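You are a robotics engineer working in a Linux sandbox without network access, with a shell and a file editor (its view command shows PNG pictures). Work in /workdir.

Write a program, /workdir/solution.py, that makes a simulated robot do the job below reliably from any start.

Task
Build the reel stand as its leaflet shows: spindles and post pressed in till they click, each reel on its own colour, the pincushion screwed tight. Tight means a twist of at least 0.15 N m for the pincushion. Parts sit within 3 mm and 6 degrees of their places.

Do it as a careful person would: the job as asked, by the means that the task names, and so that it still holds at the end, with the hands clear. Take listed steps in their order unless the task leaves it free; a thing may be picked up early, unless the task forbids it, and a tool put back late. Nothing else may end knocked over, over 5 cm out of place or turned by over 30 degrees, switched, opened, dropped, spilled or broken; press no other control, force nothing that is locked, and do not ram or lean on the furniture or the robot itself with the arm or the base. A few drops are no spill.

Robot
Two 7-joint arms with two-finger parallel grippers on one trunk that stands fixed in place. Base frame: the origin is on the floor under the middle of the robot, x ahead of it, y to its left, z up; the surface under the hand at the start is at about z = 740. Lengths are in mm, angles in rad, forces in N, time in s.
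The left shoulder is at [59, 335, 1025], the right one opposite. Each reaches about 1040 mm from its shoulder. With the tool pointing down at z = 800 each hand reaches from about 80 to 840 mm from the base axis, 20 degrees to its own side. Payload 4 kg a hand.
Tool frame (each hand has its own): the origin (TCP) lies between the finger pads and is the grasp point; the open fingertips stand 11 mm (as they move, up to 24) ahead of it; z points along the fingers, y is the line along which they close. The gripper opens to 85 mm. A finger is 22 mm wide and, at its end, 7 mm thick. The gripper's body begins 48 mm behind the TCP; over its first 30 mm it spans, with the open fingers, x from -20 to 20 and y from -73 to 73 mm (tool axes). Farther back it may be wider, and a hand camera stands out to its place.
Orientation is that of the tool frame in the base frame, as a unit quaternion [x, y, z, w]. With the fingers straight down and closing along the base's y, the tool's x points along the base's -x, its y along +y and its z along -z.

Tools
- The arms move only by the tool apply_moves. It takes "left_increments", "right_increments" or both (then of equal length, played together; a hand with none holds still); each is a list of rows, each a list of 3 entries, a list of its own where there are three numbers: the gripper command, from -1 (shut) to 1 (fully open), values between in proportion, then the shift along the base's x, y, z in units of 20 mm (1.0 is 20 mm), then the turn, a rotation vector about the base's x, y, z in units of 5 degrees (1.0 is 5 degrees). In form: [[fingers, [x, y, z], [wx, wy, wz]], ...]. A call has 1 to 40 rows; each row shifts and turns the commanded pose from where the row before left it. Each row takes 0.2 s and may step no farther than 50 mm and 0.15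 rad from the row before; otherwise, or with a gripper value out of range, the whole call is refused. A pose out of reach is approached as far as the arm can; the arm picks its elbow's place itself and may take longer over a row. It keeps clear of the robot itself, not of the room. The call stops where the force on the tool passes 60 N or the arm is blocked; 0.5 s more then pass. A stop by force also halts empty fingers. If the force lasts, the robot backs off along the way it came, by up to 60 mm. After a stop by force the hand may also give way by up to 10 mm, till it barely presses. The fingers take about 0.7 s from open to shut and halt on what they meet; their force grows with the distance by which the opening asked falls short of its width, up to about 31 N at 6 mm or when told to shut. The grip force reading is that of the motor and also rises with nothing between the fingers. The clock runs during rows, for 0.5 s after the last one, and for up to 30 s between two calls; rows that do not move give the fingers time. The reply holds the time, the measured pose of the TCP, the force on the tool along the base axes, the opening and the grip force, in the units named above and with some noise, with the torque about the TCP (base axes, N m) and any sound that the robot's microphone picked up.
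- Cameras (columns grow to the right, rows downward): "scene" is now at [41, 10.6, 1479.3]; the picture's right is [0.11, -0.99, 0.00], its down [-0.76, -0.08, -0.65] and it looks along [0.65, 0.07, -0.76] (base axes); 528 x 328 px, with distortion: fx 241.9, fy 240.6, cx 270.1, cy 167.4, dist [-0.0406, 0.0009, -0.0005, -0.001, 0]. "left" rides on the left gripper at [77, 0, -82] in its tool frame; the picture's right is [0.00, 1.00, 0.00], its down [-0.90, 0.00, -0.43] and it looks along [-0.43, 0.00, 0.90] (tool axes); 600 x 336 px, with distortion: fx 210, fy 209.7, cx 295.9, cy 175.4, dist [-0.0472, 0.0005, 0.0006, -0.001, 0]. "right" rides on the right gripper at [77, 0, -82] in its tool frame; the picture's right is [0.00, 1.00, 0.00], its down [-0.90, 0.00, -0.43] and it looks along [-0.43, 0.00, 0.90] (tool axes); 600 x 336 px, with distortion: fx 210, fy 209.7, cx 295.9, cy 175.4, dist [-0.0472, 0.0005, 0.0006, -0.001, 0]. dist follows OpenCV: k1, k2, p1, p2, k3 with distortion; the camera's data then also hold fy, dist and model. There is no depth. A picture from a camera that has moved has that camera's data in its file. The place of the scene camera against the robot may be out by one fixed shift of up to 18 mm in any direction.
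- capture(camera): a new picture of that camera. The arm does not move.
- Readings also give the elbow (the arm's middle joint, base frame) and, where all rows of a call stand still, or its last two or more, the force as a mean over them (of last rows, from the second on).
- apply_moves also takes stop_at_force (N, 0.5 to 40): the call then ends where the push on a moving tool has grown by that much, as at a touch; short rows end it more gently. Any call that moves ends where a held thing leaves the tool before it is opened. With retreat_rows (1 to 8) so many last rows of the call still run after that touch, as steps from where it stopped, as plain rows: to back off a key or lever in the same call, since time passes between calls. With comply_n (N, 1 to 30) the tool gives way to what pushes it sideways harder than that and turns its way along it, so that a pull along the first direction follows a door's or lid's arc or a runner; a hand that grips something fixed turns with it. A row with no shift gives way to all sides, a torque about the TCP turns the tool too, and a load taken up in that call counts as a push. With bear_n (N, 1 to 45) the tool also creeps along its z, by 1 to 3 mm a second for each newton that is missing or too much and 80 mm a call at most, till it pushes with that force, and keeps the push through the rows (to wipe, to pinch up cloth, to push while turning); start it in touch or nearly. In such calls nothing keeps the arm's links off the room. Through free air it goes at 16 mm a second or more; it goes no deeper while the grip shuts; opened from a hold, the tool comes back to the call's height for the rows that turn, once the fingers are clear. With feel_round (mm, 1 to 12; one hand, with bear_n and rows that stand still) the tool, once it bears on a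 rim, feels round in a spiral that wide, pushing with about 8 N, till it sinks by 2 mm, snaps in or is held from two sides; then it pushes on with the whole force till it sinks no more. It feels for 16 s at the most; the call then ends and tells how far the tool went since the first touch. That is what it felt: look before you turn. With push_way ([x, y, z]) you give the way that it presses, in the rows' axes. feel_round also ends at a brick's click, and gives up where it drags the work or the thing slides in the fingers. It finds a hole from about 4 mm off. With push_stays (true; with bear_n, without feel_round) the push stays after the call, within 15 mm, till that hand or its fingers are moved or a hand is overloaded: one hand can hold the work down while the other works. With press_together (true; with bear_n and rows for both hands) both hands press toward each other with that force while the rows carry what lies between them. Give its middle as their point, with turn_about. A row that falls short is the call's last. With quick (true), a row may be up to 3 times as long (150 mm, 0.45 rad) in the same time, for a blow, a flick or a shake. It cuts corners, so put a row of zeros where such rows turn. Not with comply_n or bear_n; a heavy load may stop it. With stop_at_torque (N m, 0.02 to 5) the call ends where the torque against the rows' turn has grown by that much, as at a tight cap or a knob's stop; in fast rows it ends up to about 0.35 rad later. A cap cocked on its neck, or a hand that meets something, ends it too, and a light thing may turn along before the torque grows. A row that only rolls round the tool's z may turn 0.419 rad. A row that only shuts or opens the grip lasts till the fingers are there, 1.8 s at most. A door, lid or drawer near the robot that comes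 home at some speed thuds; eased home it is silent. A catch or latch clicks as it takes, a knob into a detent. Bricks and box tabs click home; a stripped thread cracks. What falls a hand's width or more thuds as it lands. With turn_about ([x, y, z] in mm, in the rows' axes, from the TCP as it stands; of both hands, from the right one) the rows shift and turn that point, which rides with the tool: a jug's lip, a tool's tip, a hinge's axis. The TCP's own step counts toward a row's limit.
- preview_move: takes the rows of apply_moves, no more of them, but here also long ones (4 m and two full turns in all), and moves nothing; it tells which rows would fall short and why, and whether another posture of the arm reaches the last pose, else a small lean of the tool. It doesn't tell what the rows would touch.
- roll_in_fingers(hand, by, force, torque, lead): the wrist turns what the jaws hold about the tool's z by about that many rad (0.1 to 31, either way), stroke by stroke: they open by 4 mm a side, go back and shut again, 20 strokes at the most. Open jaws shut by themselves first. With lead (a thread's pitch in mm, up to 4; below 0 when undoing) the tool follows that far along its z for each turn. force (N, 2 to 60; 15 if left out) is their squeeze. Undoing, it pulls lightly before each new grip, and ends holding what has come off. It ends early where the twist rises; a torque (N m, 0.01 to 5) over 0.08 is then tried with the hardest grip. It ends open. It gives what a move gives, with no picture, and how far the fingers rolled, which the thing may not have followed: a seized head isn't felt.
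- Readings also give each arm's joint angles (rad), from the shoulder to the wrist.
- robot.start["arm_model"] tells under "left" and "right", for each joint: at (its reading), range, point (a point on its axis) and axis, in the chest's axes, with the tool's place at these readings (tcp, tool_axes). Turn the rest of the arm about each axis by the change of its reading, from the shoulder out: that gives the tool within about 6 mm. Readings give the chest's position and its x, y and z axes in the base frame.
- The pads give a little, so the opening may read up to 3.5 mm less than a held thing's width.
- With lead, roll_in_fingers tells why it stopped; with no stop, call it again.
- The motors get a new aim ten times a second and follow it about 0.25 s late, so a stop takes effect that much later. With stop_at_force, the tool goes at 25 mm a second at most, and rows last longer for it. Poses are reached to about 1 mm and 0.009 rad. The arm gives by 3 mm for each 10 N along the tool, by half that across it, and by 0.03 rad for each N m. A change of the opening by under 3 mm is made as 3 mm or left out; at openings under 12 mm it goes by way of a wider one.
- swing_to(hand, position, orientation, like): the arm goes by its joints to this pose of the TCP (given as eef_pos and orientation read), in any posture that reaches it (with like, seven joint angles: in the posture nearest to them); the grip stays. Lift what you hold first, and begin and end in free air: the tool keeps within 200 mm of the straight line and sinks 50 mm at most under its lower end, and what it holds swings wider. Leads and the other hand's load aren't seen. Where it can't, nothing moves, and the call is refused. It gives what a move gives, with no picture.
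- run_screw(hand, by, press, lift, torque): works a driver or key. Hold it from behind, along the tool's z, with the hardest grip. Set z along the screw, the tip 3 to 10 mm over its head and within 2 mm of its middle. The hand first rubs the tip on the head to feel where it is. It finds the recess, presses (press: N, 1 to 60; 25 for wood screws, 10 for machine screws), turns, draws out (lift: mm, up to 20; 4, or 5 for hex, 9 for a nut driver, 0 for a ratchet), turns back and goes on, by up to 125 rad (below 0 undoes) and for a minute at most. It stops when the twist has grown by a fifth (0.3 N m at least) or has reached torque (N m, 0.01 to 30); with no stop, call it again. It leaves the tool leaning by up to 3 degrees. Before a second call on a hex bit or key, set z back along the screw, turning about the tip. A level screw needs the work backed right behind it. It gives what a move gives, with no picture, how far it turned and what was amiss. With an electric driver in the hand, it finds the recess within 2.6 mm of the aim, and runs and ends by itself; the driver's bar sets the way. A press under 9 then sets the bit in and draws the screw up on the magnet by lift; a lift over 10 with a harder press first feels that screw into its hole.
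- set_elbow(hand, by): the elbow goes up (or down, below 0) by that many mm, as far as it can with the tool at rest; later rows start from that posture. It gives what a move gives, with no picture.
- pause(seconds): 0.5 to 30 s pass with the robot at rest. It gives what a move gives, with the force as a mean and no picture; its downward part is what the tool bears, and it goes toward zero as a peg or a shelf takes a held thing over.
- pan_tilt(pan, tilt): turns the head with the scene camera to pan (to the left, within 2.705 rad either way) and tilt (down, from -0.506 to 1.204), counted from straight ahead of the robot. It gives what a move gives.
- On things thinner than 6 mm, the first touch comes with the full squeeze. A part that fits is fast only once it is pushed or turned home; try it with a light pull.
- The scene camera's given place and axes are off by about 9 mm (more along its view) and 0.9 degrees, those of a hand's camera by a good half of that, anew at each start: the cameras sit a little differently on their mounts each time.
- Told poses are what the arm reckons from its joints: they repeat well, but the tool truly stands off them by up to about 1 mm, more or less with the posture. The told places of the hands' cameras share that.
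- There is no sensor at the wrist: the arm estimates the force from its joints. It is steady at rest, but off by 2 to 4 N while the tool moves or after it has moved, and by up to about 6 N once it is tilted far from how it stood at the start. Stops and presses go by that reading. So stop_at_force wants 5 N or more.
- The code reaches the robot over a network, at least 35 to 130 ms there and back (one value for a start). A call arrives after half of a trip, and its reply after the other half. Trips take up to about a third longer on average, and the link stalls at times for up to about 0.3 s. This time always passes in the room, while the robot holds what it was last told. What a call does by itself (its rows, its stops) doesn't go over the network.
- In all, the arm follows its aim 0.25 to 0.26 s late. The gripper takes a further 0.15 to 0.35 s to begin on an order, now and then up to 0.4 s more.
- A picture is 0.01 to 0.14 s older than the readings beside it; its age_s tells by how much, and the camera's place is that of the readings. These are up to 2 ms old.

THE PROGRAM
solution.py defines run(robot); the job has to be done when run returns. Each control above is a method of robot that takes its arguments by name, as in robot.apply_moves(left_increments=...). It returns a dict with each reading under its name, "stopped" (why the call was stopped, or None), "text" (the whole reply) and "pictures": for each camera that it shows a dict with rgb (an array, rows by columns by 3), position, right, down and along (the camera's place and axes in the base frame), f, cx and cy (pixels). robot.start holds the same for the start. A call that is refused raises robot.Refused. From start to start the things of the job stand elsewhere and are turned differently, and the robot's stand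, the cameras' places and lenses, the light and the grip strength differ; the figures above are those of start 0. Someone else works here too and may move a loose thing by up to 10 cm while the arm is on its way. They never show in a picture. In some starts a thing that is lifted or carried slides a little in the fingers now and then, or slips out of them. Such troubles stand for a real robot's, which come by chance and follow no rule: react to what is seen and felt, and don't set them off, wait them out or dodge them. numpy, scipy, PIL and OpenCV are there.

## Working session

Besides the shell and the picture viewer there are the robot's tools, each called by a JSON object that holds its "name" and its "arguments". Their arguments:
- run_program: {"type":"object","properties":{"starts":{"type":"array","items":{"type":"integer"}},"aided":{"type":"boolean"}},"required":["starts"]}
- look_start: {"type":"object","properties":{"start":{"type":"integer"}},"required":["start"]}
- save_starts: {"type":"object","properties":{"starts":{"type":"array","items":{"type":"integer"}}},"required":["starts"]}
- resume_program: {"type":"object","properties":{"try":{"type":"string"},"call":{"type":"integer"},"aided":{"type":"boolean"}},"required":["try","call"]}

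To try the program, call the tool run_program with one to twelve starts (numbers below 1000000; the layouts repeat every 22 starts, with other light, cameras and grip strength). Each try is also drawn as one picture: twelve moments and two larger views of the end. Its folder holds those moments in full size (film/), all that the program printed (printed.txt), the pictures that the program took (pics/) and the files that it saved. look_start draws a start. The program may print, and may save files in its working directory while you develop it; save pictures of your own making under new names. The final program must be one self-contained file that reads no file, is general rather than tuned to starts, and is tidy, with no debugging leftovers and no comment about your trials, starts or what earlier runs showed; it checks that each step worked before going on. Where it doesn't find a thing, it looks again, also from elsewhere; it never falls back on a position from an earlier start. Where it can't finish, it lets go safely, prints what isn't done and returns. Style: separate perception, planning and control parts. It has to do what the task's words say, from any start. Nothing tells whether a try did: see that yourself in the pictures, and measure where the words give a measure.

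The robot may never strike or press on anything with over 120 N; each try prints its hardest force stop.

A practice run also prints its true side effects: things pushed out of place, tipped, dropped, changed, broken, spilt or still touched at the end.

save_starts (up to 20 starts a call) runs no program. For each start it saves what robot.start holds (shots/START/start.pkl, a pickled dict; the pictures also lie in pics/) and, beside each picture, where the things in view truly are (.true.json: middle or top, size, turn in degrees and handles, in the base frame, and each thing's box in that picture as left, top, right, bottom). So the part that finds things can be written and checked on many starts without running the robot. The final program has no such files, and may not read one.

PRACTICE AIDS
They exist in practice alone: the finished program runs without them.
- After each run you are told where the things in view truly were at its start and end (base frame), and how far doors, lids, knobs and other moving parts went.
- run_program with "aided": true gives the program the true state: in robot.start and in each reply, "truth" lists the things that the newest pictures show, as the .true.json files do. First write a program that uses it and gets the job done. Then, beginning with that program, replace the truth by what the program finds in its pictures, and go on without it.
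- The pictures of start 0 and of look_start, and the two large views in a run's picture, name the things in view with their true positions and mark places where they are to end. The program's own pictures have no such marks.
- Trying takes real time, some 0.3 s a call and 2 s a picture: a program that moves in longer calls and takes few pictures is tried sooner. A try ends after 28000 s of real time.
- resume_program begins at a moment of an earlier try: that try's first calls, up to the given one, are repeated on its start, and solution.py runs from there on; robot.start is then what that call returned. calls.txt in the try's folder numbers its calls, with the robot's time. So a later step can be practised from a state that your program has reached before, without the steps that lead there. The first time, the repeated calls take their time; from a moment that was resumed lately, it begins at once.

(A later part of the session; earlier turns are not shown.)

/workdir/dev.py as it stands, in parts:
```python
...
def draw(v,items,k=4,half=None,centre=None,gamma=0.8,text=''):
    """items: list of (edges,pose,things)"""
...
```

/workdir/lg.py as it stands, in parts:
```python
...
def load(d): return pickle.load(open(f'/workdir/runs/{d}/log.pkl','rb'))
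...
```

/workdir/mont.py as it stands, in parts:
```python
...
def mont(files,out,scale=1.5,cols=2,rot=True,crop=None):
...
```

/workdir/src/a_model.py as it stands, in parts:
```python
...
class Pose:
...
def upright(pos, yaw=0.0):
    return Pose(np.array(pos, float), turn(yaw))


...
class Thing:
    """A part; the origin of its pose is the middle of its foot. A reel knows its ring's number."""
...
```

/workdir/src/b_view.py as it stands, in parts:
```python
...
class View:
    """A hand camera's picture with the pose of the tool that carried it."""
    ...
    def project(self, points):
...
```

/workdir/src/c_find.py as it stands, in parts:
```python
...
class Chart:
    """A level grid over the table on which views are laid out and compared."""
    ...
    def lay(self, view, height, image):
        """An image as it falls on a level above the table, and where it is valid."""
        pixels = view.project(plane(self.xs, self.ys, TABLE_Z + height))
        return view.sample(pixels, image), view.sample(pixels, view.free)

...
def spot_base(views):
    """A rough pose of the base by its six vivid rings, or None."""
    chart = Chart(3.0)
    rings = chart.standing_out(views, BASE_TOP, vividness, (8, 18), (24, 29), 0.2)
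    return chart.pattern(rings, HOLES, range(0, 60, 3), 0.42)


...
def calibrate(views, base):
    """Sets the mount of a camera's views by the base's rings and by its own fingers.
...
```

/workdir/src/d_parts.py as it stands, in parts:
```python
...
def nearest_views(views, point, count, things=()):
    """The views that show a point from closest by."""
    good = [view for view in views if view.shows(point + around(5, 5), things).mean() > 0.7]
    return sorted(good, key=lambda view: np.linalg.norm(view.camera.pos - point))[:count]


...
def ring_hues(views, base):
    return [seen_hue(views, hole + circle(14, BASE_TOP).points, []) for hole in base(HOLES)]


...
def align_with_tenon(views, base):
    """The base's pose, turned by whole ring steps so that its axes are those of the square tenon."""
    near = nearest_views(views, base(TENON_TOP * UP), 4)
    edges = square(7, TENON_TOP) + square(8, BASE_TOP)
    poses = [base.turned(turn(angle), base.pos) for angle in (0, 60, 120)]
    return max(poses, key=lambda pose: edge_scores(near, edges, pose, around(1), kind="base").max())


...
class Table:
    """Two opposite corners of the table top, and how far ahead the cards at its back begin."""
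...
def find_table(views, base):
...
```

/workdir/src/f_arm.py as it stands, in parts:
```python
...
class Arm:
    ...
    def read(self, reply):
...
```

```bash
cd /workdir && cat rec.py dev.py resume.py replay.py lg.py ed.py x2.py; ls runs | tail -30; df -h . | tail -1; nproc
```

```text
# ---- development recorder ----
import pickle as _pk, traceback as _tb, sys as _sys
_run = run
class _Rec:
    def __init__(s, r):
        s._r = r; s.start = r.start; s.Refused = r.Refused; s.log = [('start', {}, dict(r.start), '')]
    def __getattr__(s, name):
        def call(**kw):
            where = '>'.join(f.name for f in _tb.extract_stack()[:-1] if f.name not in ('run', 'build', '<module>') and 'solution' in f.filename)
            try: rep = getattr(s._r, name)(**kw)
            except s.Refused as e:
                s.log.append((name, kw, {'refused': str(e)}, where)); raise
            s.log.append((name, kw, dict(rep), where)); return rep
        return call
def run(robot):
    r = _Rec(robot)
    try: _run(r)
    except Exception: print("\n".join(l[:150] for l in _tb.format_exc().splitlines()[-7:]))
    finally:
        for e in r.log:
            if 'pictures' in e[2]:
                e[2]['pictures'] = {c: {**p, 'rgb': cv2.imencode('.png', np.ascontiguousarray(p['rgb']))[1]} for c, p in e[2]['pictures'].items()}
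        _pk.dump(r.log, open('log.pkl', 'wb'))
import pickle,cv2,sys,glob,time
for f in sorted(glob.glob('/workdir/src/[a-z]_*.py')): exec(compile(open(f).read(),f,'exec'))
from mont import mont
np.set_printoptions(suppress=True,precision=2,linewidth=170)
def mk(p,mount=np.zeros(6)):
    p={'tag':'','width':85,**p}
    v=View(p,Pose(np.array(p['tcp'],float),Rotation.from_quat(p['quat'])),p['width'],mount); v.tag=p['tag']; v.truth=p.get('truth'); v.cam=p['cam']; return v
def draw(v,items,k=4,half=None,centre=None,gamma=0.8,text=''):
    """items: list of (edges,pose,things)"""
    pts=[]
    for edges,pose,things in items:
        e=in_sight(v,edges,pose,things)
        if e: pts.append(v.project(pose(np.vstack([x.points for x in e]))))
    pts=np.vstack(pts) if pts else np.zeros((0,2))
    if centre is None: centre=(pts.min(0)+pts.max(0))/2 if len(pts) else np.array([300,170])
    if half is None: half=200//k
    o=np.round(centre-half).astype(int)
    pad=cv2.copyMakeBorder(v.rgb,400,400,400,400,cv2.BORDER_CONSTANT)
    o=np.clip(o,-400,[600,336])
    im=pad[o[1]+400:o[1]+400+2*half,o[0]+400:o[0]+400+2*half]
    im=(255*np.clip(im,0,1)**gamma).astype(np.uint8)[:,:,::-1]
    im=cv2.resize(im,None,fx=k,fy=k,interpolation=cv2.INTER_CUBIC)
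    for q in (pts-o+0.5)*k-0.5: cv2.circle(im,tuple(np.round(q).astype(int).tolist()),1,(255,255,0),-1)
    cv2.putText(im,text,(3,12),0,0.45,(0,0,255),1)
    return im

import replay as _rp, lg as _lg
from types import SimpleNamespace as _NS
_logs={}
def state(d,i):
    if d not in _logs: _logs[d]=(_lg.load(d),_rp.states(d))
    L,S=_logs[d]; s=S[i]
    P=lambda p:Pose(p[0].copy(),Rotation.from_quat(p[1]))
    T=lambda t:t and Thing(t[0],P(t[1]),t[2])
    p=L[i][2]['pictures'][s['side']]
    v=View({**p,'rgb':cv2.imdecode(p['rgb'],1)},P(s['tool']),s['opening'],s['mount'])
    n=_NS(v=v,held=T(s['held']),base=T(s['base']),rack=T(s['rack']),loose=[T(t) for t in s['loose']],mounted=[T(t) for t in s['mounted']],where=s['where'],i=i,side=s['side'],table=s['table'] and (Table(*s['table']) if len(s['table'])==3 else Table(s['table'][0][:,0].min(0),s['table'][0][:,0].max(0),s['table'][1])),hues=s['hues'])
    n.things=[t for t in [n.base,n.rack]+n.loose+n.mounted if t]
    return n
def caps(d,pat=''):
    import re
    return [i for i,s in _rp.states(d).items() if re.search(pat,s['where'])]
"""resume.py RUN CALL [extra.py]: writes a solution.py that goes on from that call with the current sources."""
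import sys,pickle,os,io,contextlib,base64,subprocess
from replay import *
d,n=sys.argv[1],int(sys.argv[2]); f=f'/workdir/runs/{d}/snap{n}.pkl'
if not os.path.exists(f):
    m=module(d); fake=Fake(load(d),n+1); b=m.Builder(fake)
    with contextlib.redirect_stdout(io.StringIO()):
        try: b.build()
        except End: pass
    assert fake.i==n+1,fake.i
    b.robot=None
    for a in b.arms.values(): a.robot=None
    pickle.dump(b,open(f,'wb'))
subprocess.run('./build.sh final',shell=True)
stub=f'''
import pickle as _p, io as _io, base64 as _b
class _U(_p.Unpickler):
    def find_class(s,m,n): return (_B if n=='Builder' else globals()[n]) if m=='sol' else super().find_class(m,n)
_B=Builder
def _make(robot):
    b=_U(_io.BytesIO(_b.b64decode({base64.b64encode(open(f,'rb').read())!r}))).load()
    b.robot=robot
    for a in b.arms.values(): a.robot=robot
    def build():
        todo=[s for s in b.slots if not s.home]
        if b.arm.held and not todo[0].part:
            try: b.put(b.arm,todo[0])
            except Trouble as t: print(t); b.let_go(); b.look_again(0)
        for s in todo[:_N]: b.fill(s)
    b.build=build
    return b
_N=99
_run0=run
def run(robot):
    global Builder
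    globals()['_Builder']=Builder; Builder=_make
    try: _run0(robot)
    finally: Builder=_B
'''
extra=open(sys.argv[3]).read() if len(sys.argv)>3 else ''
open('solution.py','a').write(stub+extra+open('rec.py').read())
"""Replays a recorded try against the solution.py that was run (or the current one)."""
import importlib.util,cv2,sys,pickle
from lg import load
class End(BaseException): pass
class Fake:
    class Refused(Exception): pass
    def __init__(s,log,until=None):
        s.log=log; s.i=0; s.start=s.dec(log[0][2]); s.until=until or len(log)
    def dec(s,r):
        r=dict(r)
        if 'pictures' in r: r['pictures']={c:{**p,'rgb':cv2.imdecode(p['rgb'],1)} for c,p in r['pictures'].items()}
        return r
    def __getattr__(s,name):
        def call(**kw):
            s.i+=1
            if s.i>=s.until: raise End()
            n,k,r,w=s.log[s.i]
            if n!=name: print('MISMATCH',s.i,n,name); raise End()
            if 'refused' in r: raise s.Refused(r['refused'])
            return s.dec(r)
        return call
def module(d):
    sp=importlib.util.spec_from_file_location('sol',f'/workdir/runs/{d}/solution.py'); m=importlib.util.module_from_spec(sp); sys.modules['sol']=m; sp.loader.exec_module(m); return m
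def states(d,quiet=True):
    """Replays, and gives for each capture: the view and a snapshot of the things."""
    import os,io,contextlib
    f=f'/workdir/runs/{d}/states.pkl'
    if os.path.exists(f): return pickle.load(open(f,'rb'))
    m=module(d); fake=Fake(load(d)); out={}
    b=m.Builder(fake); look=m.Arm.look
    P=lambda p:(p.pos.copy(),p.rot.as_quat())
    T=lambda t:t and (t.kind,P(t.pose),t.ring)
    def spy(arm,*a,**k):
        v=look(arm,*a,**k)
        out[fake.i]=dict(side=arm.side,tool=P(arm.pose),opening=arm.opening,mount=arm.mount.copy(),held=T(arm.held),base=T(b.base),rack=T(b.rack),loose=[T(t) for t in b.loose],mounted=[T(t) for t in b.mounted],where=fake.log[fake.i][3],table=b.table and ((b.table.low,b.table.high,b.table.back) if hasattr(b.table,'low') else (b.table.outline[:,0].min(0),b.table.outline[:,0].max(0),b.table.back)),hues=b.hues)
        return v
    m.Arm.look=spy
    with contextlib.redirect_stdout(io.StringIO()):
        try: b.build()
        except End: pass
        except Exception as e: print('EXC',e,file=sys.stderr)
    last={s['side']:s['mount'] for s in out.values()}
    for s in out.values():
        if not s['mount'].any(): s['mount']=last[s['side']]
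    if fake.i<len(fake.log)-1: print('replayed only',fake.i,len(fake.log))
    pickle.dump(out,open(f,'wb')); return out
if __name__=='__main__':
    for d in sys.argv[1:]: print(d,len(states(d)))
import pickle,sys,numpy as np,re
np.set_printoptions(suppress=True,precision=1,linewidth=200)
from scipy.spatial.transform import Rotation
def load(d): return pickle.load(open(f'/workdir/runs/{d}/log.pkl','rb'))
def line(i,e):
    n,kw,r,w=e
    w=w.replace('>follow','').replace('fill>','')
    if 'refused' in r: return f"{i} {n} REFUSED {r['refused'][:200]} {w}"
    if n=='capture': return f"{i} capture {kw['camera']} {w}"
    side='left' if ('left_increments' in kw or kw.get('hand')=='left') else 'right'
    rows=kw.get(side+'_increments')
    opt={k:v for k,v in kw.items() if k.startswith('stop') or k in('bear_n','feel_round')}
    R=Rotation.from_quat(r[side+'_orientation']); z=R.apply([0,0,1]); x=R.apply([1,0,0])
    a=lambda k:','.join(f'{v:.1f}' for v in r[side+k])
    return f"{i} t{r['t']:.0f} {side[0]} {'' if rows else n}{len(rows) if rows else ''} {list(opt.values()) or ''} p{a('_eef_pos')} y{np.degrees(np.arctan2(x[1],x[0])):.0f} F{a('_ft_force')} w{r[side+'_gripper_width']} {'STOP' if r['stopped'] else ''} {r.get('heard','')} {w}"
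if __name__=='__main__':
    L=load(sys.argv[1]); a,b=(int(x) for x in sys.argv[2:4]) if len(sys.argv)>3 else (1,len(L))
    pat=sys.argv[4] if len(sys.argv)>4 else ''
    for i in range(a,min(b,len(L))):
        s=line(i,L[i])
        if re.search(pat,s): print(s)
def sub(f,a,b):
    f='/workdir/src/'+f; s=open(f).read(); assert s.count(a)==1,(f,a,s.count(a)); open(f,'w').write(s.replace(a,b))
def between(f,a,b,new):
    f='/workdir/src/'+f; s=open(f).read(); i=s.index(a); j=s.index(b,i+1) if b else len(s); open(f,'w').write(s[:i]+new+s[j:])
def run(robot):
    b=Builder(robot); b.survey(); rng=np.random.default_rng(int(b.base.pose.pos[0]*10))
    n=0
    for k in [0,6,14,1,7,15,12,2,8,18,13]:
        slot=b.slots[k]
        try:
            thing=choose(b.loose,slot,0)
            seat=upright(b.base.pose(HOLES[slot.ring if k<12 else 0]*(k<12)+(22 if k<13 else 117)*UP),b.base.pose.yaw)
            class S: pass
            s=S(); s.seat=seat
            arm=b.take(thing,s)
            goal=upright(seat.pos,arm.reach.bearing(seat.pos))*arm.held.pose.inv()
            h=TABLE_Z+(83 if k<13 else 151)+16+arm.hang(); arm.rise(h)
            goal=goal.shifted((arm.pose.pos[2]-goal.pos[2])*UP)
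            d=goal.pos-arm.pose.pos; N=int(np.ceil(np.linalg.norm(d)/40)); j=rng.integers(0,max(N-2,1))
            g=GRIPS[thing.kind]; op=(g.width+6)/42.5-1
            robot.apply_moves(**{arm.side+'_increments':[[-1 if i<j else op,(d/N/20).tolist(),[0,0,0]] for i in range(N)]})
            arm.read(robot.pause(seconds=4)); arm.aim=arm.pose; arm.ask_opening(g.width+10)
            print(thing.kind,'from',(thing.pose.pos[:2]+d[:2]*min(j+2,N)/N).round(),end='; ')
        except Trouble as t: print(t,end='; '); b.arm.set_opening(60)
        n+=1
        if n in(3,7,11):
            seen={}
            for side in sorted(b.arms,key=lambda s:s!=b.arm.side): b.sweep_views(b.use(side),0)
            for e in robot.log[-40:]:
                if e[0]=='capture' and 'sweep' in e[3]:
                    for t in e[2]['truth']: seen[(t['name'],round(t['centre'][0]/8),round(t['centre'][1]/8))]=t
            print('\n ',[(t['name'][:9],*map(int,t['centre']),t['tilt']) for t in seen.values() if t['tilt']>5 or 'bobbin' in t['name'] and n>3 and t['centre'][2]>753])
016_start1
016_start4
016_start5
016_start6
016_start7
016_start8
016_start9
017_start8
018_start8
019_start8
020_start4
020_start5
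021_start0
021_start1
021_start6
021_start7
021_start8
021_start9
022_start7
023_start7
024_start10
024_start11
024_start12
024_start13
024_start14
024_start15
025_start16
025_start17
025_start18
025_start19
/dev/vda        252G  4.0G   78G   5% /
2
```

```bash
cd /workdir && for d in runs/01[3-9]_* runs/02[0-4]_*; do echo "== $d: $(grep -v '^$' $d/printed.txt | grep -i -E 'left the fingers|gauged|Looking|slid|slip' | cut -c1-70 | head -4 | tr '\n' ';')"; done; cat runs/024_start10/printed.txt | head -20; ls runs/024_start10 runs/025_start16
```

```text
== runs/013_start0: 
== runs/013_start1: 
== runs/013_start2: 
== runs/013_start3: 
== runs/014_start3: 
== runs/015_start3: 
== runs/016_start0: 
== runs/016_start1: 
== runs/016_start4:     raise Trouble(f"the {self.held.kind} has left the fingers");<run_path>.Trouble: the spindle has left the fingers;
== runs/016_start5: 
== runs/016_start6: 
== runs/016_start7: 
== runs/016_start8: 
== runs/016_start9: 
== runs/017_start8: 
== runs/018_start8: 
== runs/019_start8: 
== runs/020_start4: 
== runs/020_start5: 
== runs/021_start0: 
== runs/021_start1: 356 Looking again: no bobbin is in sight;373 Looking again: no bobbin is in sight;390 Looking again: no bobbin is in sight;404 Looking again: no bobbin is in sight;
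== runs/021_start6: 
== runs/021_start7: 
== runs/021_start8: 90 Looking again: the stand isn't where it was;
== runs/021_start9: 345 Looking again: no bobbin is in sight;361 Looking again: no bobbin is in sight;379 Looking again: no bobbin is in sight;393 Looking again: no bobbin is in sight;
== runs/022_start7: 
== runs/023_start7: 
== runs/024_start10: 37 Looking again: the spindle has left the fingers;77 Looking again: the spindle isn't where it was;110 gauged -3.4;124 Looking again: the spindle isn't where it was;
== runs/024_start11: 289 Looking again: the bobbin isn't where it was;
== runs/024_start12: 98 gauged -0.6;385 Looking again: the cushion isn't where it was;
== runs/024_start13: 
== runs/024_start14: 
== runs/024_start15: 
37 Looking again: the spindle has left the fingers
77 Looking again: the spindle isn't where it was
108 spindle 0.79 [-1.   0.4 -5.2]
110 gauged -3.4
124 Looking again: the spindle isn't where it was
163 Looking again: the spindle isn't where it was
203 Looking again: the spindle isn't where it was
244 Looking again: the spindle isn't where it was
269 Looking again: the spindle isn't where it was
287 Looking again: the spindle isn't where it was
310 Looking again: the spindle isn't where it was
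332 Looking again: the spindle isn't where it was
Stopped: the spindle couldn't be fitted. Not done: 1 x spindle, 6 x reel, 1 x post, 1 x disc, 4 x bobbin, 1 x cushion
runs/024_start10:
calls.txt
film
film.png
log.pkl
pics
printed.txt
solution.py
states.pkl

runs/025_start16:
calls.txt
film
film.png
log.pkl
pics
printed.txt
solution.py
```

```bash
cd /workdir && PYTHONPATH=. python lg.py 016_start4 20 60 | cut -c1-170 | tail -22; echo; PYTHONPATH=. python lg.py 024_start10 22 42 | cut -c1-170
```

```text
38 t71 l 3  p779.7,-126.2,828.3 y-32 F-0.6,-0.1,0.0 w7.6   put>start_on_seat>aim>travel>move
39 capture left put>start_on_seat>aim>look
40 t73 l 2  p793.1,-134.1,822.1 y-33 F-2.8,-0.1,-0.5 w7.6   put>start_on_seat>move
41 t75 l 10 [6.0] p792.9,-135.0,812.3 y-32 F-3.8,2.5,3.3 w7.6   put>start_on_seat>feel_to
42 t76 l 2  p793.0,-135.4,822.0 y-32 F-1.7,0.3,-1.3 w7.6   put>start_on_seat>rise>move
43 t77 l 1  p793.1,-135.4,829.6 y-32 F0.2,-1.7,-3.1 w7.6   put>start_on_seat>rise>move
44 t79 l 4  p792.8,-134.2,946.0 y-33 F-2.4,0.7,0.2 w7.6   put>start_on_seat>aim>travel>rise>move
45 t80 l 1  p780.4,-125.5,945.6 y-32 F-0.6,-1.0,-0.3 w7.6   put>start_on_seat>aim>travel>move
46 t81 l 5  p779.7,-127.2,831.7 y-32 F0.4,0.4,0.7 w7.6   put>start_on_seat>aim>travel>move
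47 capture left put>start_on_seat>aim>look
48 t82 l 2  p791.9,-134.5,822.5 y-33 F-1.9,1.7,-0.1 w7.6   put>start_on_seat>move
49 t83 l 1  p793.6,-133.7,822.3 y-33 F-1.5,-0.4,-0.6 w7.6   put>start_on_seat>move
50 t86 l 10 [6.0] p793.0,-134.7,812.2 y-32 F-1.8,0.5,3.3 w7.6   put>start_on_seat>feel_to
51 t87 l 2  p793.1,-135.4,825.1 y-33 F0.4,0.0,-1.4 w7.6   put>start_on_seat>rise>move
52 t88 l 5  p792.4,-135.3,945.9 y-33 F-0.4,-2.3,-2.7 w7.6   put>start_on_seat>aim>travel>rise>move
53 t89 l 1  p780.5,-125.2,945.5 y-33 F0.0,-0.5,0.3 w7.6   put>start_on_seat>aim>travel>move
54 t91 l 5  p779.5,-126.4,832.2 y-33 F0.4,0.3,-2.5 w7.6   put>start_on_seat>aim>travel>move
55 capture left put>start_on_seat>aim>look
56 t93 l 2  p790.0,-132.7,822.0 y-33 F-0.2,-0.5,-1.8 w7.6   put>start_on_seat>move
57 t95 l 10 [6.0] p791.6,-133.4,808.3 y-33 F0.1,-1.9,-0.6 w7.6   put>start_on_seat>feel_to
58 t98 l 10 [16] p791.7,-132.8,801.3 y-32 F-4.8,3.5,12.7 w7.6   put>press_home>feel_to
59 t98 l 1  p791.5,-132.6,801.5 y-32 F-0.3,0.3,2.2 w7.6   put>press_home

22 t37 l 7  p619.8,2.4,933.9 y-69 F0.1,-2.0,-1.7 w85.1   survey>calibrated_views>base_views>look_from>travel>move
23 t38 l 1  p618.1,2.2,932.9 y-69 F0.2,-1.1,-1.7 w85.1   survey>calibrated_views>base_views>look_from>travel>move
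24 capture left survey>calibrated_views>base_views>look_from>look
25 t40 l 9  p579.7,-56.5,934.6 y1 F-0.9,-2.1,-2.0 w85.1   survey>calibrated_views>base_views>look_from>travel>move
26 t41 l 1  p579.4,-56.8,933.1 y1 F-0.4,-2.0,0.4 w85.1   survey>calibrated_views>base_views>look_from>travel>move
27 capture left survey>calibrated_views>base_views>look_from>look
28 t57 l 11  p599.4,345.9,863.2 y1 F-0.8,-2.2,0.1 w25.9   take>travel>move
29 t58 l 1  p600.0,345.3,861.9 y1 F-0.2,-0.6,-0.5 w25.9   take>travel>move
30 capture left take>confirm>look
31 t61 l 13 [6.0] p599.5,345.9,797.9 y1 F-0.7,-1.3,0.5 w25.9   take>feel_to
32 capture left take>confirm>look
33 t62 l 1  p599.2,345.8,798.0 y1 F-0.8,-1.7,-1.6 w8.1   take>grip>set_opening
34 t63 l 3  p599.7,345.3,824.7 y1 F0.7,-1.7,-1.5 w8.1   take>rise>move
35 t64 l 3  p600.1,346.2,896.6 y1 F-1.1,-1.5,-1.1 w8.1   put>start_on_seat>aim>travel>rise>move
36 t66 l 11  p670.2,30.6,896.8 y-24 F-0.1,-1.7,0.4 w0.0 STOP thud put>start_on_seat>aim>travel>move
37 t68 l 1  p670.3,31.0,897.0 y-24 F0.2,-3.8,-0.7 w25.9   let_go>set_opening
38 t70 l 9  p609.5,350.1,985.4 y0 F-0.6,-1.5,-1.8 w25.9   look_again>sweep_views>look_from>travel>move
39 capture left look_again>sweep_views>look_from>look
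40 t72 l 3  p711.2,319.4,984.2 y-0 F-0.3,-1.9,-1.0 w25.9   look_again>sweep_views>look_from>travel>move
41 t72 l 1  p709.6,319.5,985.3 y-0 F-0.3,-1.7,-0.6 w25.9   look_again>sweep_views>look_from>travel>move
```

View /workdir/runs/024_start10/film.png

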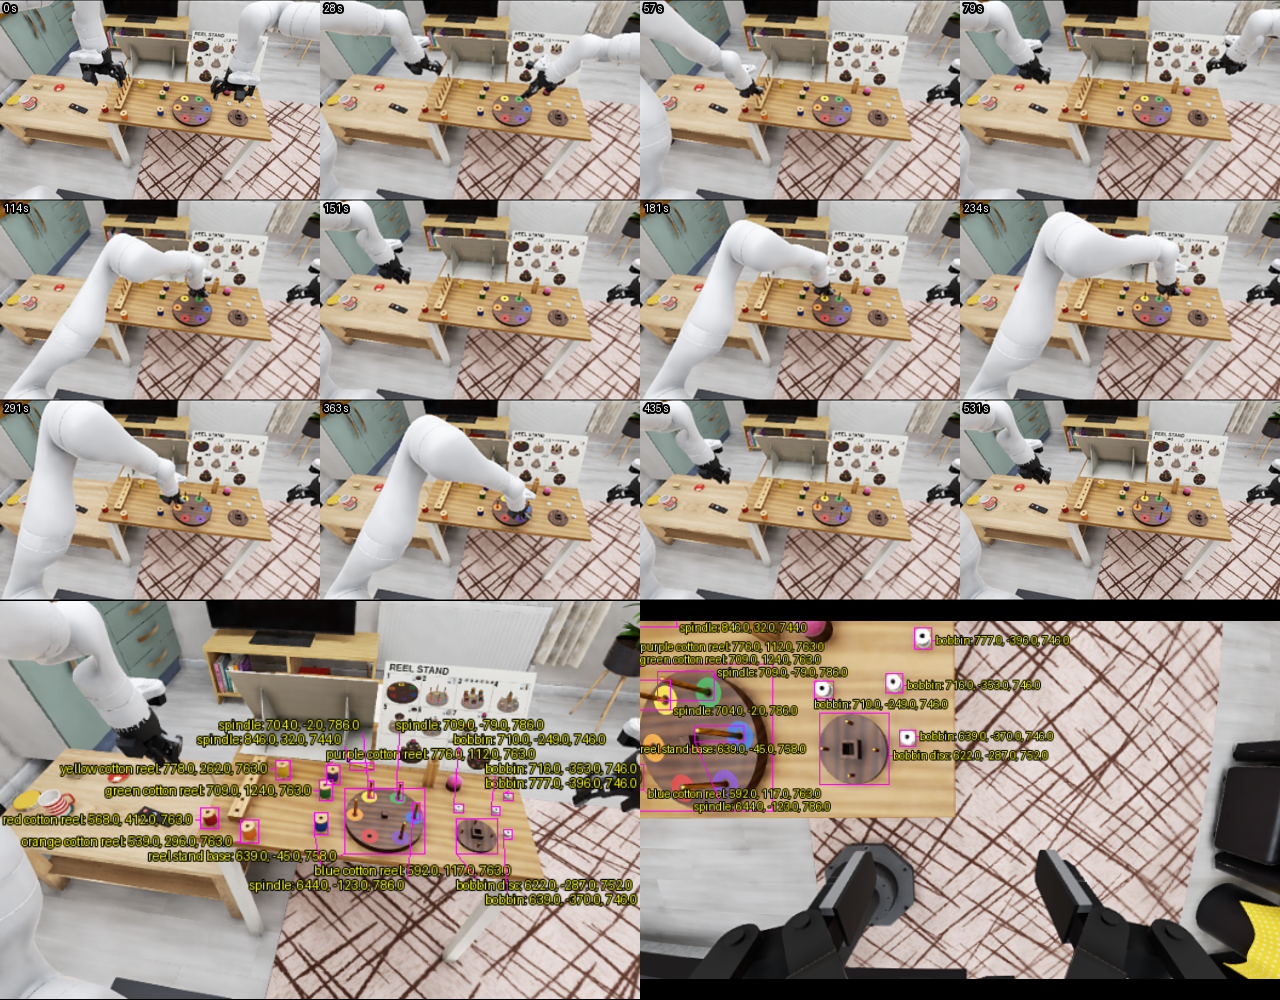

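```bash
cd /workdir && PYTHONPATH=. python lg.py 016_start4 60 400 | cut -c1-150 | tail -9; for d in runs/016_* runs/02[014]_*; do echo "== $d: $(grep -E '^[0-9]+ (spindle|reel|post|disc|bobbin|cushion) [01]\.[0-9]+ \[' $d/printed.txt | awk -F'[][]' '{split($2,a," "); if (a[3]<-2.5) print $1 $2}' | cut -c1-40 | head -6 | tr '\n' ';')"; done
```

```text
391 t565 l 3  p710.1,319.6,983.8 y0 F-3.2,-1.1,-0.9 w26.4   look_again>sweep_views>travel>move
392 t566 l 1  p709.8,320.7,986.5 y-0 F-2.7,1.9,-1.2 w26.4   look_again>sweep_views>travel>move
393 capture left look_again>sweep_views>look
394 t568 l 5  p639.4,159.9,985.1 y-15 F-1.0,0.0,-0.5 w26.4   look_again>sweep_views>travel>move
395 capture left look_again>sweep_views>look
396 t580 l 5  p622.1,269.5,863.3 y-6 F-1.6,1.0,-1.0 w26.4   take>travel>move
397 t580 l 1  p619.6,269.5,861.4 y-7 F-2.5,0.7,-0.2 w26.4   take>travel>move
398 capture left take>confirm>look
399 t581 l 1  p621.7,268.2,861.2 y-7 F-4.0,0.4,0.2 w26.4   take>move
== runs/016_start0: 
== runs/016_start1: 
== runs/016_start4: 
== runs/016_start5: 
== runs/016_start6: 
== runs/016_start7: 
== runs/016_start8: 
== runs/016_start9: 
== runs/020_start4: 99 spindle 0.92 -1.4 -0.3 -5.1;116 spindle 0.81  0.7 -0.3 -8.1;
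== runs/020_start5: 360 bobbin 0.68 -3.   1.2 -4.9;
== runs/021_start0: 
== runs/021_start1: 347 bobbin 0.56 -0.4  1.5 -3.1;
== runs/021_start6: 373 cushion 0.98 -0.7  0.2 -3.1;
== runs/021_start7: 400 cushion 0.96 -0.5 -0.  -2.7;
== runs/021_start8: 
== runs/021_start9: 
== runs/024_start10: 108 spindle 0.79 -1.   0.4 -5.2;
== runs/024_start11: 
== runs/024_start12: 96 spindle 0.96  -2.1  -0.8 -11.9;100 spindle 0.92  -2.   -0.5 -10.9;
== runs/024_start13: 215 reel 0.92 -4.9  0.2 -2.6;384 bobbin 0.72 -1.3  0.1 -4.2;
== runs/024_start14: 
== runs/024_start15: 357 bobbin 0.84 -2.2  0.2 -2.6;
```

```bash
cd /workdir && PYTHONPATH=. python lg.py 016_start4 1 400 'thud|w0\.0 STOP|grip>' | cut -c1-150 | head -12; PYTHONPATH=. python - <<'E'
from lg import *
L=load('016_start4')
for i,e in enumerate(L):
    if e[2].get('stopped') and 'force' not in str(e[2]['stopped']) and 'touch' not in str(e[2]['stopped']): print(i,str(e[2]['stopped'])[:200]); 
L=load('024_start10'); print(L[36][2]['text'][:700]); print(L[36][1]['left_increments'][0],len(L[36][1]['left_increments']))
E
```

```text
483 stopped in row 8 (left hand): the held thing left the tool; the commanded pose is now the measured one
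t: 66.5
left_eef_pos: [670.2, 30.6, 896.8]
left_orientation: [0.956, -0.201, 0.211, 0.042]
left_ft_force: [-0.1, -1.7, 0.4]
left_torque: [0.29, 0.03, -0.06]
left_gripper_width: 0.0
left_grasp_force: 27.9
left_joint angles: [0.459, 0.728, -0.012, 1.382, 0.059, 0.599, -0.093]
left_elbow: [313.1, 211.0, 1338.9]
right_eef_pos: [539.7, -439.8, 989.7]
right_orientation: [0.992, 0.001, 0.129, -0.002]
right_ft_force: [0.5, -1.1, -0.2]
right_torque: [0.16, -0.02, 0.08]
right_gripper_width: 85.1
right_grasp_force: 0.0
right_joint angles: [-0.445, 0.332, -0.229, 1.691, 0.012, 0.876, 0.23]
right_elbow: [179.8, -392.9, 1423.1]
left joints allow a turn about the tool's z of: [3.84, -3.665]
chest position:
[-1.0, [0.4236452957516349, -1.8927483265389071, 0.0018567789803362509], [0.0016642097006457092, -0.0016443613629718364, -0.6086279365816182]] 11
```

```bash
cd /workdir && PYTHONPATH=. python lg.py 016_start4 470 490 | cut -c1-170; PYTHONPATH=. python lg.py 016_start4 1 490 'set_opening|grip' | grep -E 'w[78]\.[0-9]' | cut -c1-120 | head -20
```

```text
470 t687 l 4  p619.4,269.6,863.4 y-6 F-2.0,1.1,-2.5 w26.4   take>travel>move
471 t688 l 1  p620.7,268.4,862.3 y-7 F-1.9,1.1,-0.7 w26.4   take>travel>move
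472 capture left take>confirm>look
473 t691 l 13 [6.0] p621.1,268.0,798.8 y-7 F-1.0,-0.4,-1.3 w26.4   take>feel_to
474 capture left take>confirm>look
475 t692 l 1  p620.2,268.1,797.8 y-7 F-2.6,0.7,0.5 w26.4   take>move
476 t693 l 1  p620.4,269.2,797.9 y-7 F-2.2,0.2,-0.2 w7.6   take>set_opening
477 t694 l 3  p620.2,268.7,823.9 y-7 F-0.5,-0.2,0.7 w7.6   take>rise>move
478 t696 l 3  p620.0,269.2,894.6 y-7 F-3.8,0.5,-1.8 w7.6   put>start_on_seat>aim>travel>rise>move
479 t699 l 12  p711.0,-163.8,893.6 y-37 F0.1,-0.2,-0.5 w7.6   put>start_on_seat>aim>travel>move
480 t700 l 3  p712.0,-161.8,827.6 y-37 F-0.3,1.1,-0.5 w7.6   put>start_on_seat>aim>travel>move
481 capture left put>start_on_seat>aim>look
482 t701 l 3  p711.0,-162.2,897.5 y-37 F-0.8,1.1,-2.4 w7.6   travel>rise>move
483 t703 l 12  p655.0,108.9,899.5 y-18 F-3.7,-0.1,0.0 w0.0 STOP thud travel>move
34 t64 l 1  p581.4,264.5,798.6 y-7 F-1.5,2.1,-1.4 w7.6   take>set_opening
100 t154 l 1  p620.7,271.2,798.0 y-7 F-2.1,-0.7,-1.6 w7.6   take>set_opening
144 t222 l 1  p620.9,270.6,798.4 y-7 F-3.9,0.6,0.0 w7.6   take>set_opening
184 t274 l 1  p620.5,269.7,797.8 y-6 F-2.3,0.9,-1.1 w7.6   take>set_opening
221 t329 l 1  p621.3,269.5,798.2 y-6 F0.0,1.2,0.3 w7.6   take>set_opening
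257 t382 l 1  p621.0,269.2,798.1 y-7 F-1.3,-0.4,-0.4 w7.6   take>set_opening
294 t433 l 1  p621.0,269.7,798.4 y-6 F-1.8,0.0,0.2 w7.6   take>set_opening
332 t483 l 1  p621.9,269.1,798.0 y-6 F-2.4,0.7,-1.1 w7.6   take>set_opening
367 t533 l 1  p622.0,269.0,797.8 y-6 F-1.4,0.9,-1.1 w7.6   take>set_opening
403 t587 l 1  p621.6,269.4,798.0 y-6 F-1.3,0.1,1.0 w7.6   take>set_opening
443 t647 l 1  p619.9,268.1,798.5 y-7 F-1.1,0.7,0.0 w7.6   take>set_opening
476 t693 l 1  p620.4,269.2,797.9 y-7 F-2.2,0.2,-0.2 w7.6   take>set_opening
```

```bash
cd /workdir && cat mont.py | head -20; cat > drops.py <<'E'
from dev import *
import lg
def rounds(d):
    """calibrated views of each look-round of a staged-drop run, with the true lying things"""
    f=f'/workdir/runs/{d}/rounds.pkl'
    L=lg.load(d)
    def view(i,mount):
        side=L[i][1]['camera']; r=L[i][2]; p=r['pictures'][side]
        v=View({**p,'rgb':cv2.imdecode(p['rgb'],1)},Pose(np.array(r[side+'_eef_pos'],float),Rotation.from_quat(r[side+'_orientation'])),min(85,max(0,r[side+'_gripper_width'])),mount); v.side=side; v.i=i; v.truth=r.get('truth',[]); return v
    C=[i for i,e in enumerate(L) if e[0]=='capture']
    if not os.path.exists(f):
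        m={}; allv=[]
        for side in('right','left'):
            vs=[view(i,np.zeros(6)) for i in C if 'survey' in L[i][3] and L[i][1]['camera']==side]
            m[side],base,err=calibrate(vs,spot_base(vs)); allv+=vs
        base=align_with_tenon(allv,base); t=find_table(allv,base)
        pickle.dump((m,base.pos,base.yaw,(t.low,t.high,t.back),ring_hues(allv,base)),open(f,'wb'))
    m,bp,by,t,hues=pickle.load(open(f,'rb'))
    S=[i for i in C if 'sweep' in L[i][3] and 'survey' not in L[i][3]]
    R=[[view(i,m[L[i][1]['camera']]) for i in S[k:k+6]] for k in range(0,len(S),6)]
    first=[view(i,m[L[i][1]['camera']]) for i in C if 'survey' in L[i][3]]
    return first,R,Thing('base',upright(bp,by)),Table(*t)
def truth(vs):
    out={}
    for v in vs:
        for t in v.truth:
            if not any(n==t['name'] and np.linalg.norm(np.subtract(o['centre'],t['centre']))<6 for (n,_),o in out.items()): out[t['name'],len(out)]=t
    return list(out.values())
import os
E
cat > t19.py <<'E'
from drops import *
ims=[]
for s in (16,17,18,19):
    first,R,base,table=rounds(f'025_start{s}')
    for t in truth(R[-1]):
        if t['tilt']>20:
            c=np.array(t['centre'],float); print(s,t['name'],c,t['tilt'],t['yaw'],{k:v for k,v in t.items() if k not in('name','centre','tilt','yaw','box')})
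            if 'spindle' in t['name']:
                for v in nearest_views(R[-1],c,2): ims.append(draw(v,[],k=2,half=50,centre=v.project(c),text=f'{s} {c[0]:.0f},{c[1]:.0f}'))
mont(ims,'v/a.png',1,6,rot=False)
E
PYTHONPATH=. python t19.py | cut -c1-170
```

```text
import sys,cv2,numpy as np
def mont(files,out,scale=1.5,cols=2,rot=True,crop=None):
    ims=[]
    for f in files:
        i=cv2.imread(f) if isinstance(f,str) else f
        if crop: i=i[crop[1]:crop[3],crop[0]:crop[2]]
        if rot and (not isinstance(f,str) or 'scene' not in f): i=i[::-1,::-1]
        i=cv2.resize(i,None,fx=scale,fy=scale,interpolation=cv2.INTER_CUBIC)
        if isinstance(f,str): cv2.putText(i,f.split('/')[-1],(5,15),0,0.5,(0,0,255),1)
        ims.append(i)
    h=max(i.shape[0] for i in ims); w=max(i.shape[1] for i in ims)
    rows=(len(ims)+cols-1)//cols
    M=np.zeros((rows*h,cols*w,3),np.uint8)
    for k,i in enumerate(ims): M[k//cols*h:k//cols*h+i.shape[0],k%cols*w:k%cols*w+i.shape[1]]=i
    cv2.imwrite(out,M)
if __name__=='__main__':
    mont(sys.argv[4:],sys.argv[1],float(sys.argv[2]),int(sys.argv[3]))Traceback (most recent call last):
  File "/workdir/t19.py", line 1, in <module>
    from drops import *
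  File "/workdir/drops.py", line 1, in <module>
    from dev import *
  File "/workdir/dev.py", line 1, in <module>
    import pickle,cv2,sys,glob,time
ModuleNotFoundError: No module named 'cv2'
```

View /workdir/v/a.png

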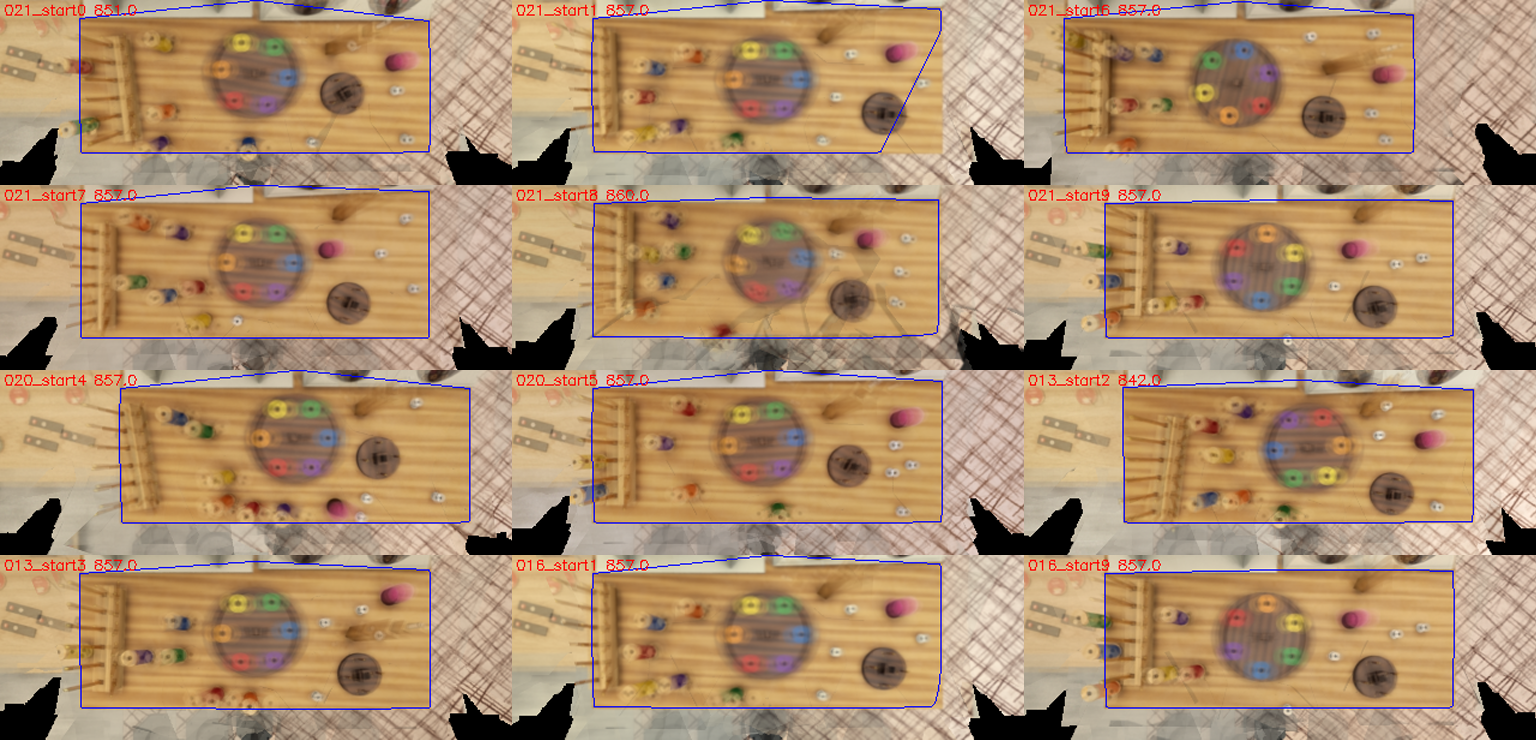

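```bash
cd /workdir && echo $PYTHONPATH; python t19.py | cut -c1-150
```

```text
  File "/workdir/t19.py", line 4, in <module>
    first,R,base,table=rounds(f'025_start{s}')
                       ~~~~~~^^^^^^^^^^^^^^^^^
  File "/workdir/drops.py", line 14, in rounds
    vs=[view(i,np.zeros(6)) for i in C if 'survey' in L[i][3] and L[i][1]['camera']==side]
        ~~~~^^^^^^^^^^^^^^^
  File "/workdir/drops.py", line 9, in view
    v=View({**p,'rgb':cv2.imdecode(p['rgb'],1)},Pose(np.array(r[side+'_eef_pos'],float),Rotation.from_quat(r[side+'_orientation'])),min(85,max(0,r[side+'_gripper_width'])),mount); v.side=side; v.i=i; v.truth=r.get('truth',[]); return v
                                                              ~^^^^^^^^^^^^^^^^^
KeyError: 'right_eef_pos'
```

```bash
cd /workdir && python - <<'E'
s=open('drops.py').read()
s=s.replace("r=L[i][2]; p=r['pictures'][side]","p=L[i][2]['pictures'][side]; r=next(L[j][2] for j in range(i,-1,-1) if side+'_eef_pos' in L[j][2])").replace("r.get('truth',[])","L[i][2].get('truth',[])")
open('drops.py','w').write(s)
E
python t19.py | cut -c1-130
```

```text
16 yellow cotton reel [629. 181. 758.] 90 29.0 {'size': [36.0, 36.0, 46.0], 'foot_top_z': [737.0, 779.0]}
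16 blue cotton reel [611. 111. 758.] 90 3.0 {'size': [36.0, 36.0, 46.0], 'foot_top_z': [737.0, 779.0]}
16 bobbin [ 653. -161.  746.] 180 24.0 {'size': [21.0, 21.0, 12.0], 'foot_top_z': [740.0, 751.0]}
16 spindle [690. 110. 744.] 90 -154.0 {'size': [8.0, 8.0, 75.0], 'foot_top_z': [739.0, 749.0]}
16 spindle [734.  95. 744.] 90 -156.0 {'size': [8.0, 8.0, 75.0], 'foot_top_z': [739.0, 749.0]}
16 spindle [642. -75. 766.] 90 -170.0 {'size': [8.0, 8.0, 75.0], 'foot_top_z': [761.0, 771.0]}
18 orange cotton reel [404. 282.  23.] 90 68.0 {'size': [36.0, 36.0, 46.0], 'foot_top_z': [3.0, 44.0]}
18 purple cotton reel [743. 177. 758.] 90 -121.0 {'size': [36.0, 36.0, 46.0], 'foot_top_z': [733.0, 783.0]}
18 spindle [679.  89. 744.] 90 174.0 {'size': [8.0, 8.0, 75.0], 'foot_top_z': [739.0, 749.0]}
18 spindle [604. 309. 744.] 90 3.0 {'size': [8.0, 8.0, 75.0], 'foot_top_z': [740.0, 748.0]}
18 spindle [625. 132. 744.] 90 -4.0 {'size': [8.0, 8.0, 75.0], 'foot_top_z': [740.0, 749.0]}
```

View /workdir/v/a.png

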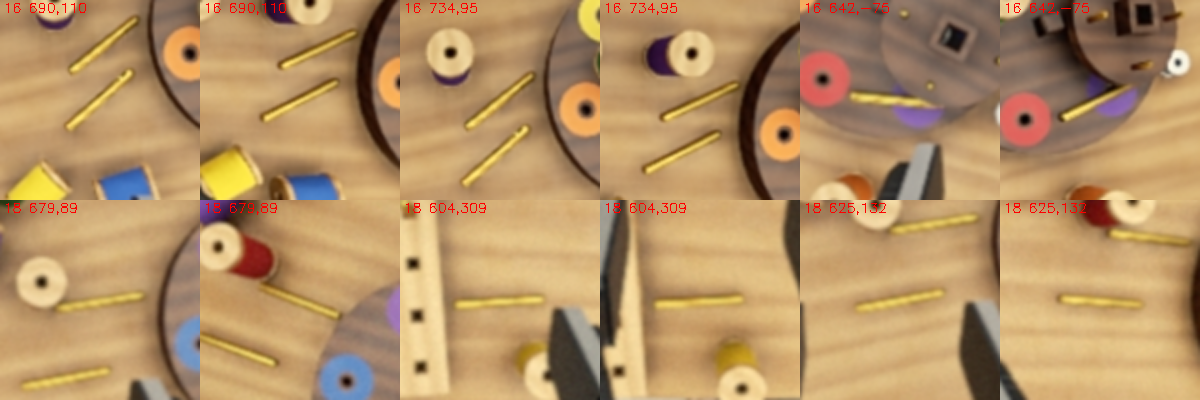

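```bash
cd /workdir && python - <<'E'
from drops import *
for s in (16,17,18,19):
    first,R,base,table=rounds(f'025_start{s}')
    print(s,[len(r) for r in R],base.pose.pos,table)
    for r in R:
        print('  ',[(t['name'][:4],*map(int,t['centre']),t['tilt']) for t in truth(r) if t['tilt']>20 or (t['centre'][2]>765 and 'spindle' not in t['name'])])
E
```

```text
16 [6, 6, 6] [711.9 -45.6 740.2] Table(low=array([ 518., -484.]), high=array([869., 389.]), back=np.float64(857.0))
   [('gree', 736, 0, 785, 0), ('bobb', 653, -161, 746, 180), ('spin', 694, 112, 744, 90)]
   [('yell', 629, 181, 758, 90), ('gree', 736, 0, 785, 0), ('bobb', 653, -161, 746, 180), ('bobb', 718, -123, 768, 0), ('spin', 690, 110, 744, 90), ('spin', 734, 95, 744, 90)]
   [('yell', 629, 181, 758, 90), ('gree', 736, 0, 785, 0), ('blue', 611, 111, 758, 90), ('bobb', 698, -105, 783, 12), ('bobb', 653, -161, 746, 180), ('bobb', 702, -88, 768, 1), ('spin', 690, 110, 744, 90), ('spin', 734, 95, 744, 90), ('spin', 642, -75, 766, 90)]
17 [6, 6, 6] [689.8 -21.3 740.3] Table(low=array([ 518., -436.]), high=array([875., 440.]), back=np.float64(857.0))
   [('oran', 757, 175, 763, 180), ('bobb', 690, -67, 768, 0), ('spin', 612, 266, 744, 90)]
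   []
   []
18 [6, 6, 6] [627.4 -53.9 739.9] Table(low=array([ 518., -436.]), high=array([896., 440.]), back=np.float64(830.0))
   [('spin', 680, 90, 744, 90)]
   [('purp', 743, 177, 758, 90), ('spin', 679, 89, 744, 90), ('spin', 604, 309, 744, 90)]
   [('oran', 404, 282, 23, 90), ('purp', 743, 177, 758, 90), ('bobb', 635, -119, 774, 0), ('spin', 679, 89, 744, 90), ('spin', 604, 309, 744, 90), ('spin', 625, 132, 744, 90)]
19 [6, 6, 6] [ 728.7 -116.6  740.2] Table(low=array([ 518., -535.]), high=array([863., 341.]), back=np.float64(857.0))
   [('yell', 799, 82, 758, 90), ('bobb', 627, -259, 746, 180), ('spin', 799, -83, 766, 90)]
   [('yell', 799, 82, 758, 90), ('gree', 720, 34, 758, 90), ('bobb', 627, -259, 746, 180), ('bobb', 708, -177, 768, 0), ('spin', 799, -83, 766, 90), ('spin', 755, -90, 766, 90)]
   []
```

```bash
cd /workdir && cat > t20.py <<'E'
from drops import *
ims=[]
for s,r,c in ((16,1,(629,181,758)),(16,2,(611,111,758)),(18,1,(743,177,758)),(19,0,(799,82,758)),(19,1,(720,34,758))):
    first,R,base,table=rounds(f'025_start{s}'); c=np.array(c,float)
    for v in nearest_views(R[r],c,2): ims.append(draw(v,[],k=4,half=30,centre=v.project(c),text=f'{s} {c[0]:.0f},{c[1]:.0f}'))
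mont(ims,'v/a.png',1,5,rot=False)
ims=[]
for s in (16,17,18,19):
    first,R,base,table=rounds(f'025_start{s}'); ch=Chart(1.5); tot=w=0
    for v in R[2]:
        rgb,ok=ch.lay(v,10,v.rgb); a=np.hypot(ch.xs[:,None]-v.camera.pos[0]+40,ch.ys-v.camera.pos[1]); t=(ok/(1+(a/100)**6))[...,None]; tot=tot+t*rgb; w=w+t
    im=(255*np.clip(tot/(w+1e-9),0,1)).astype(np.uint8)[40:,80:-100][::-1,::-1,::-1]; ims.append(np.ascontiguousarray(im))
mont(ims,'v/b.png',1,2,rot=False)
E
python t20.py
```

```text
(no output)
```

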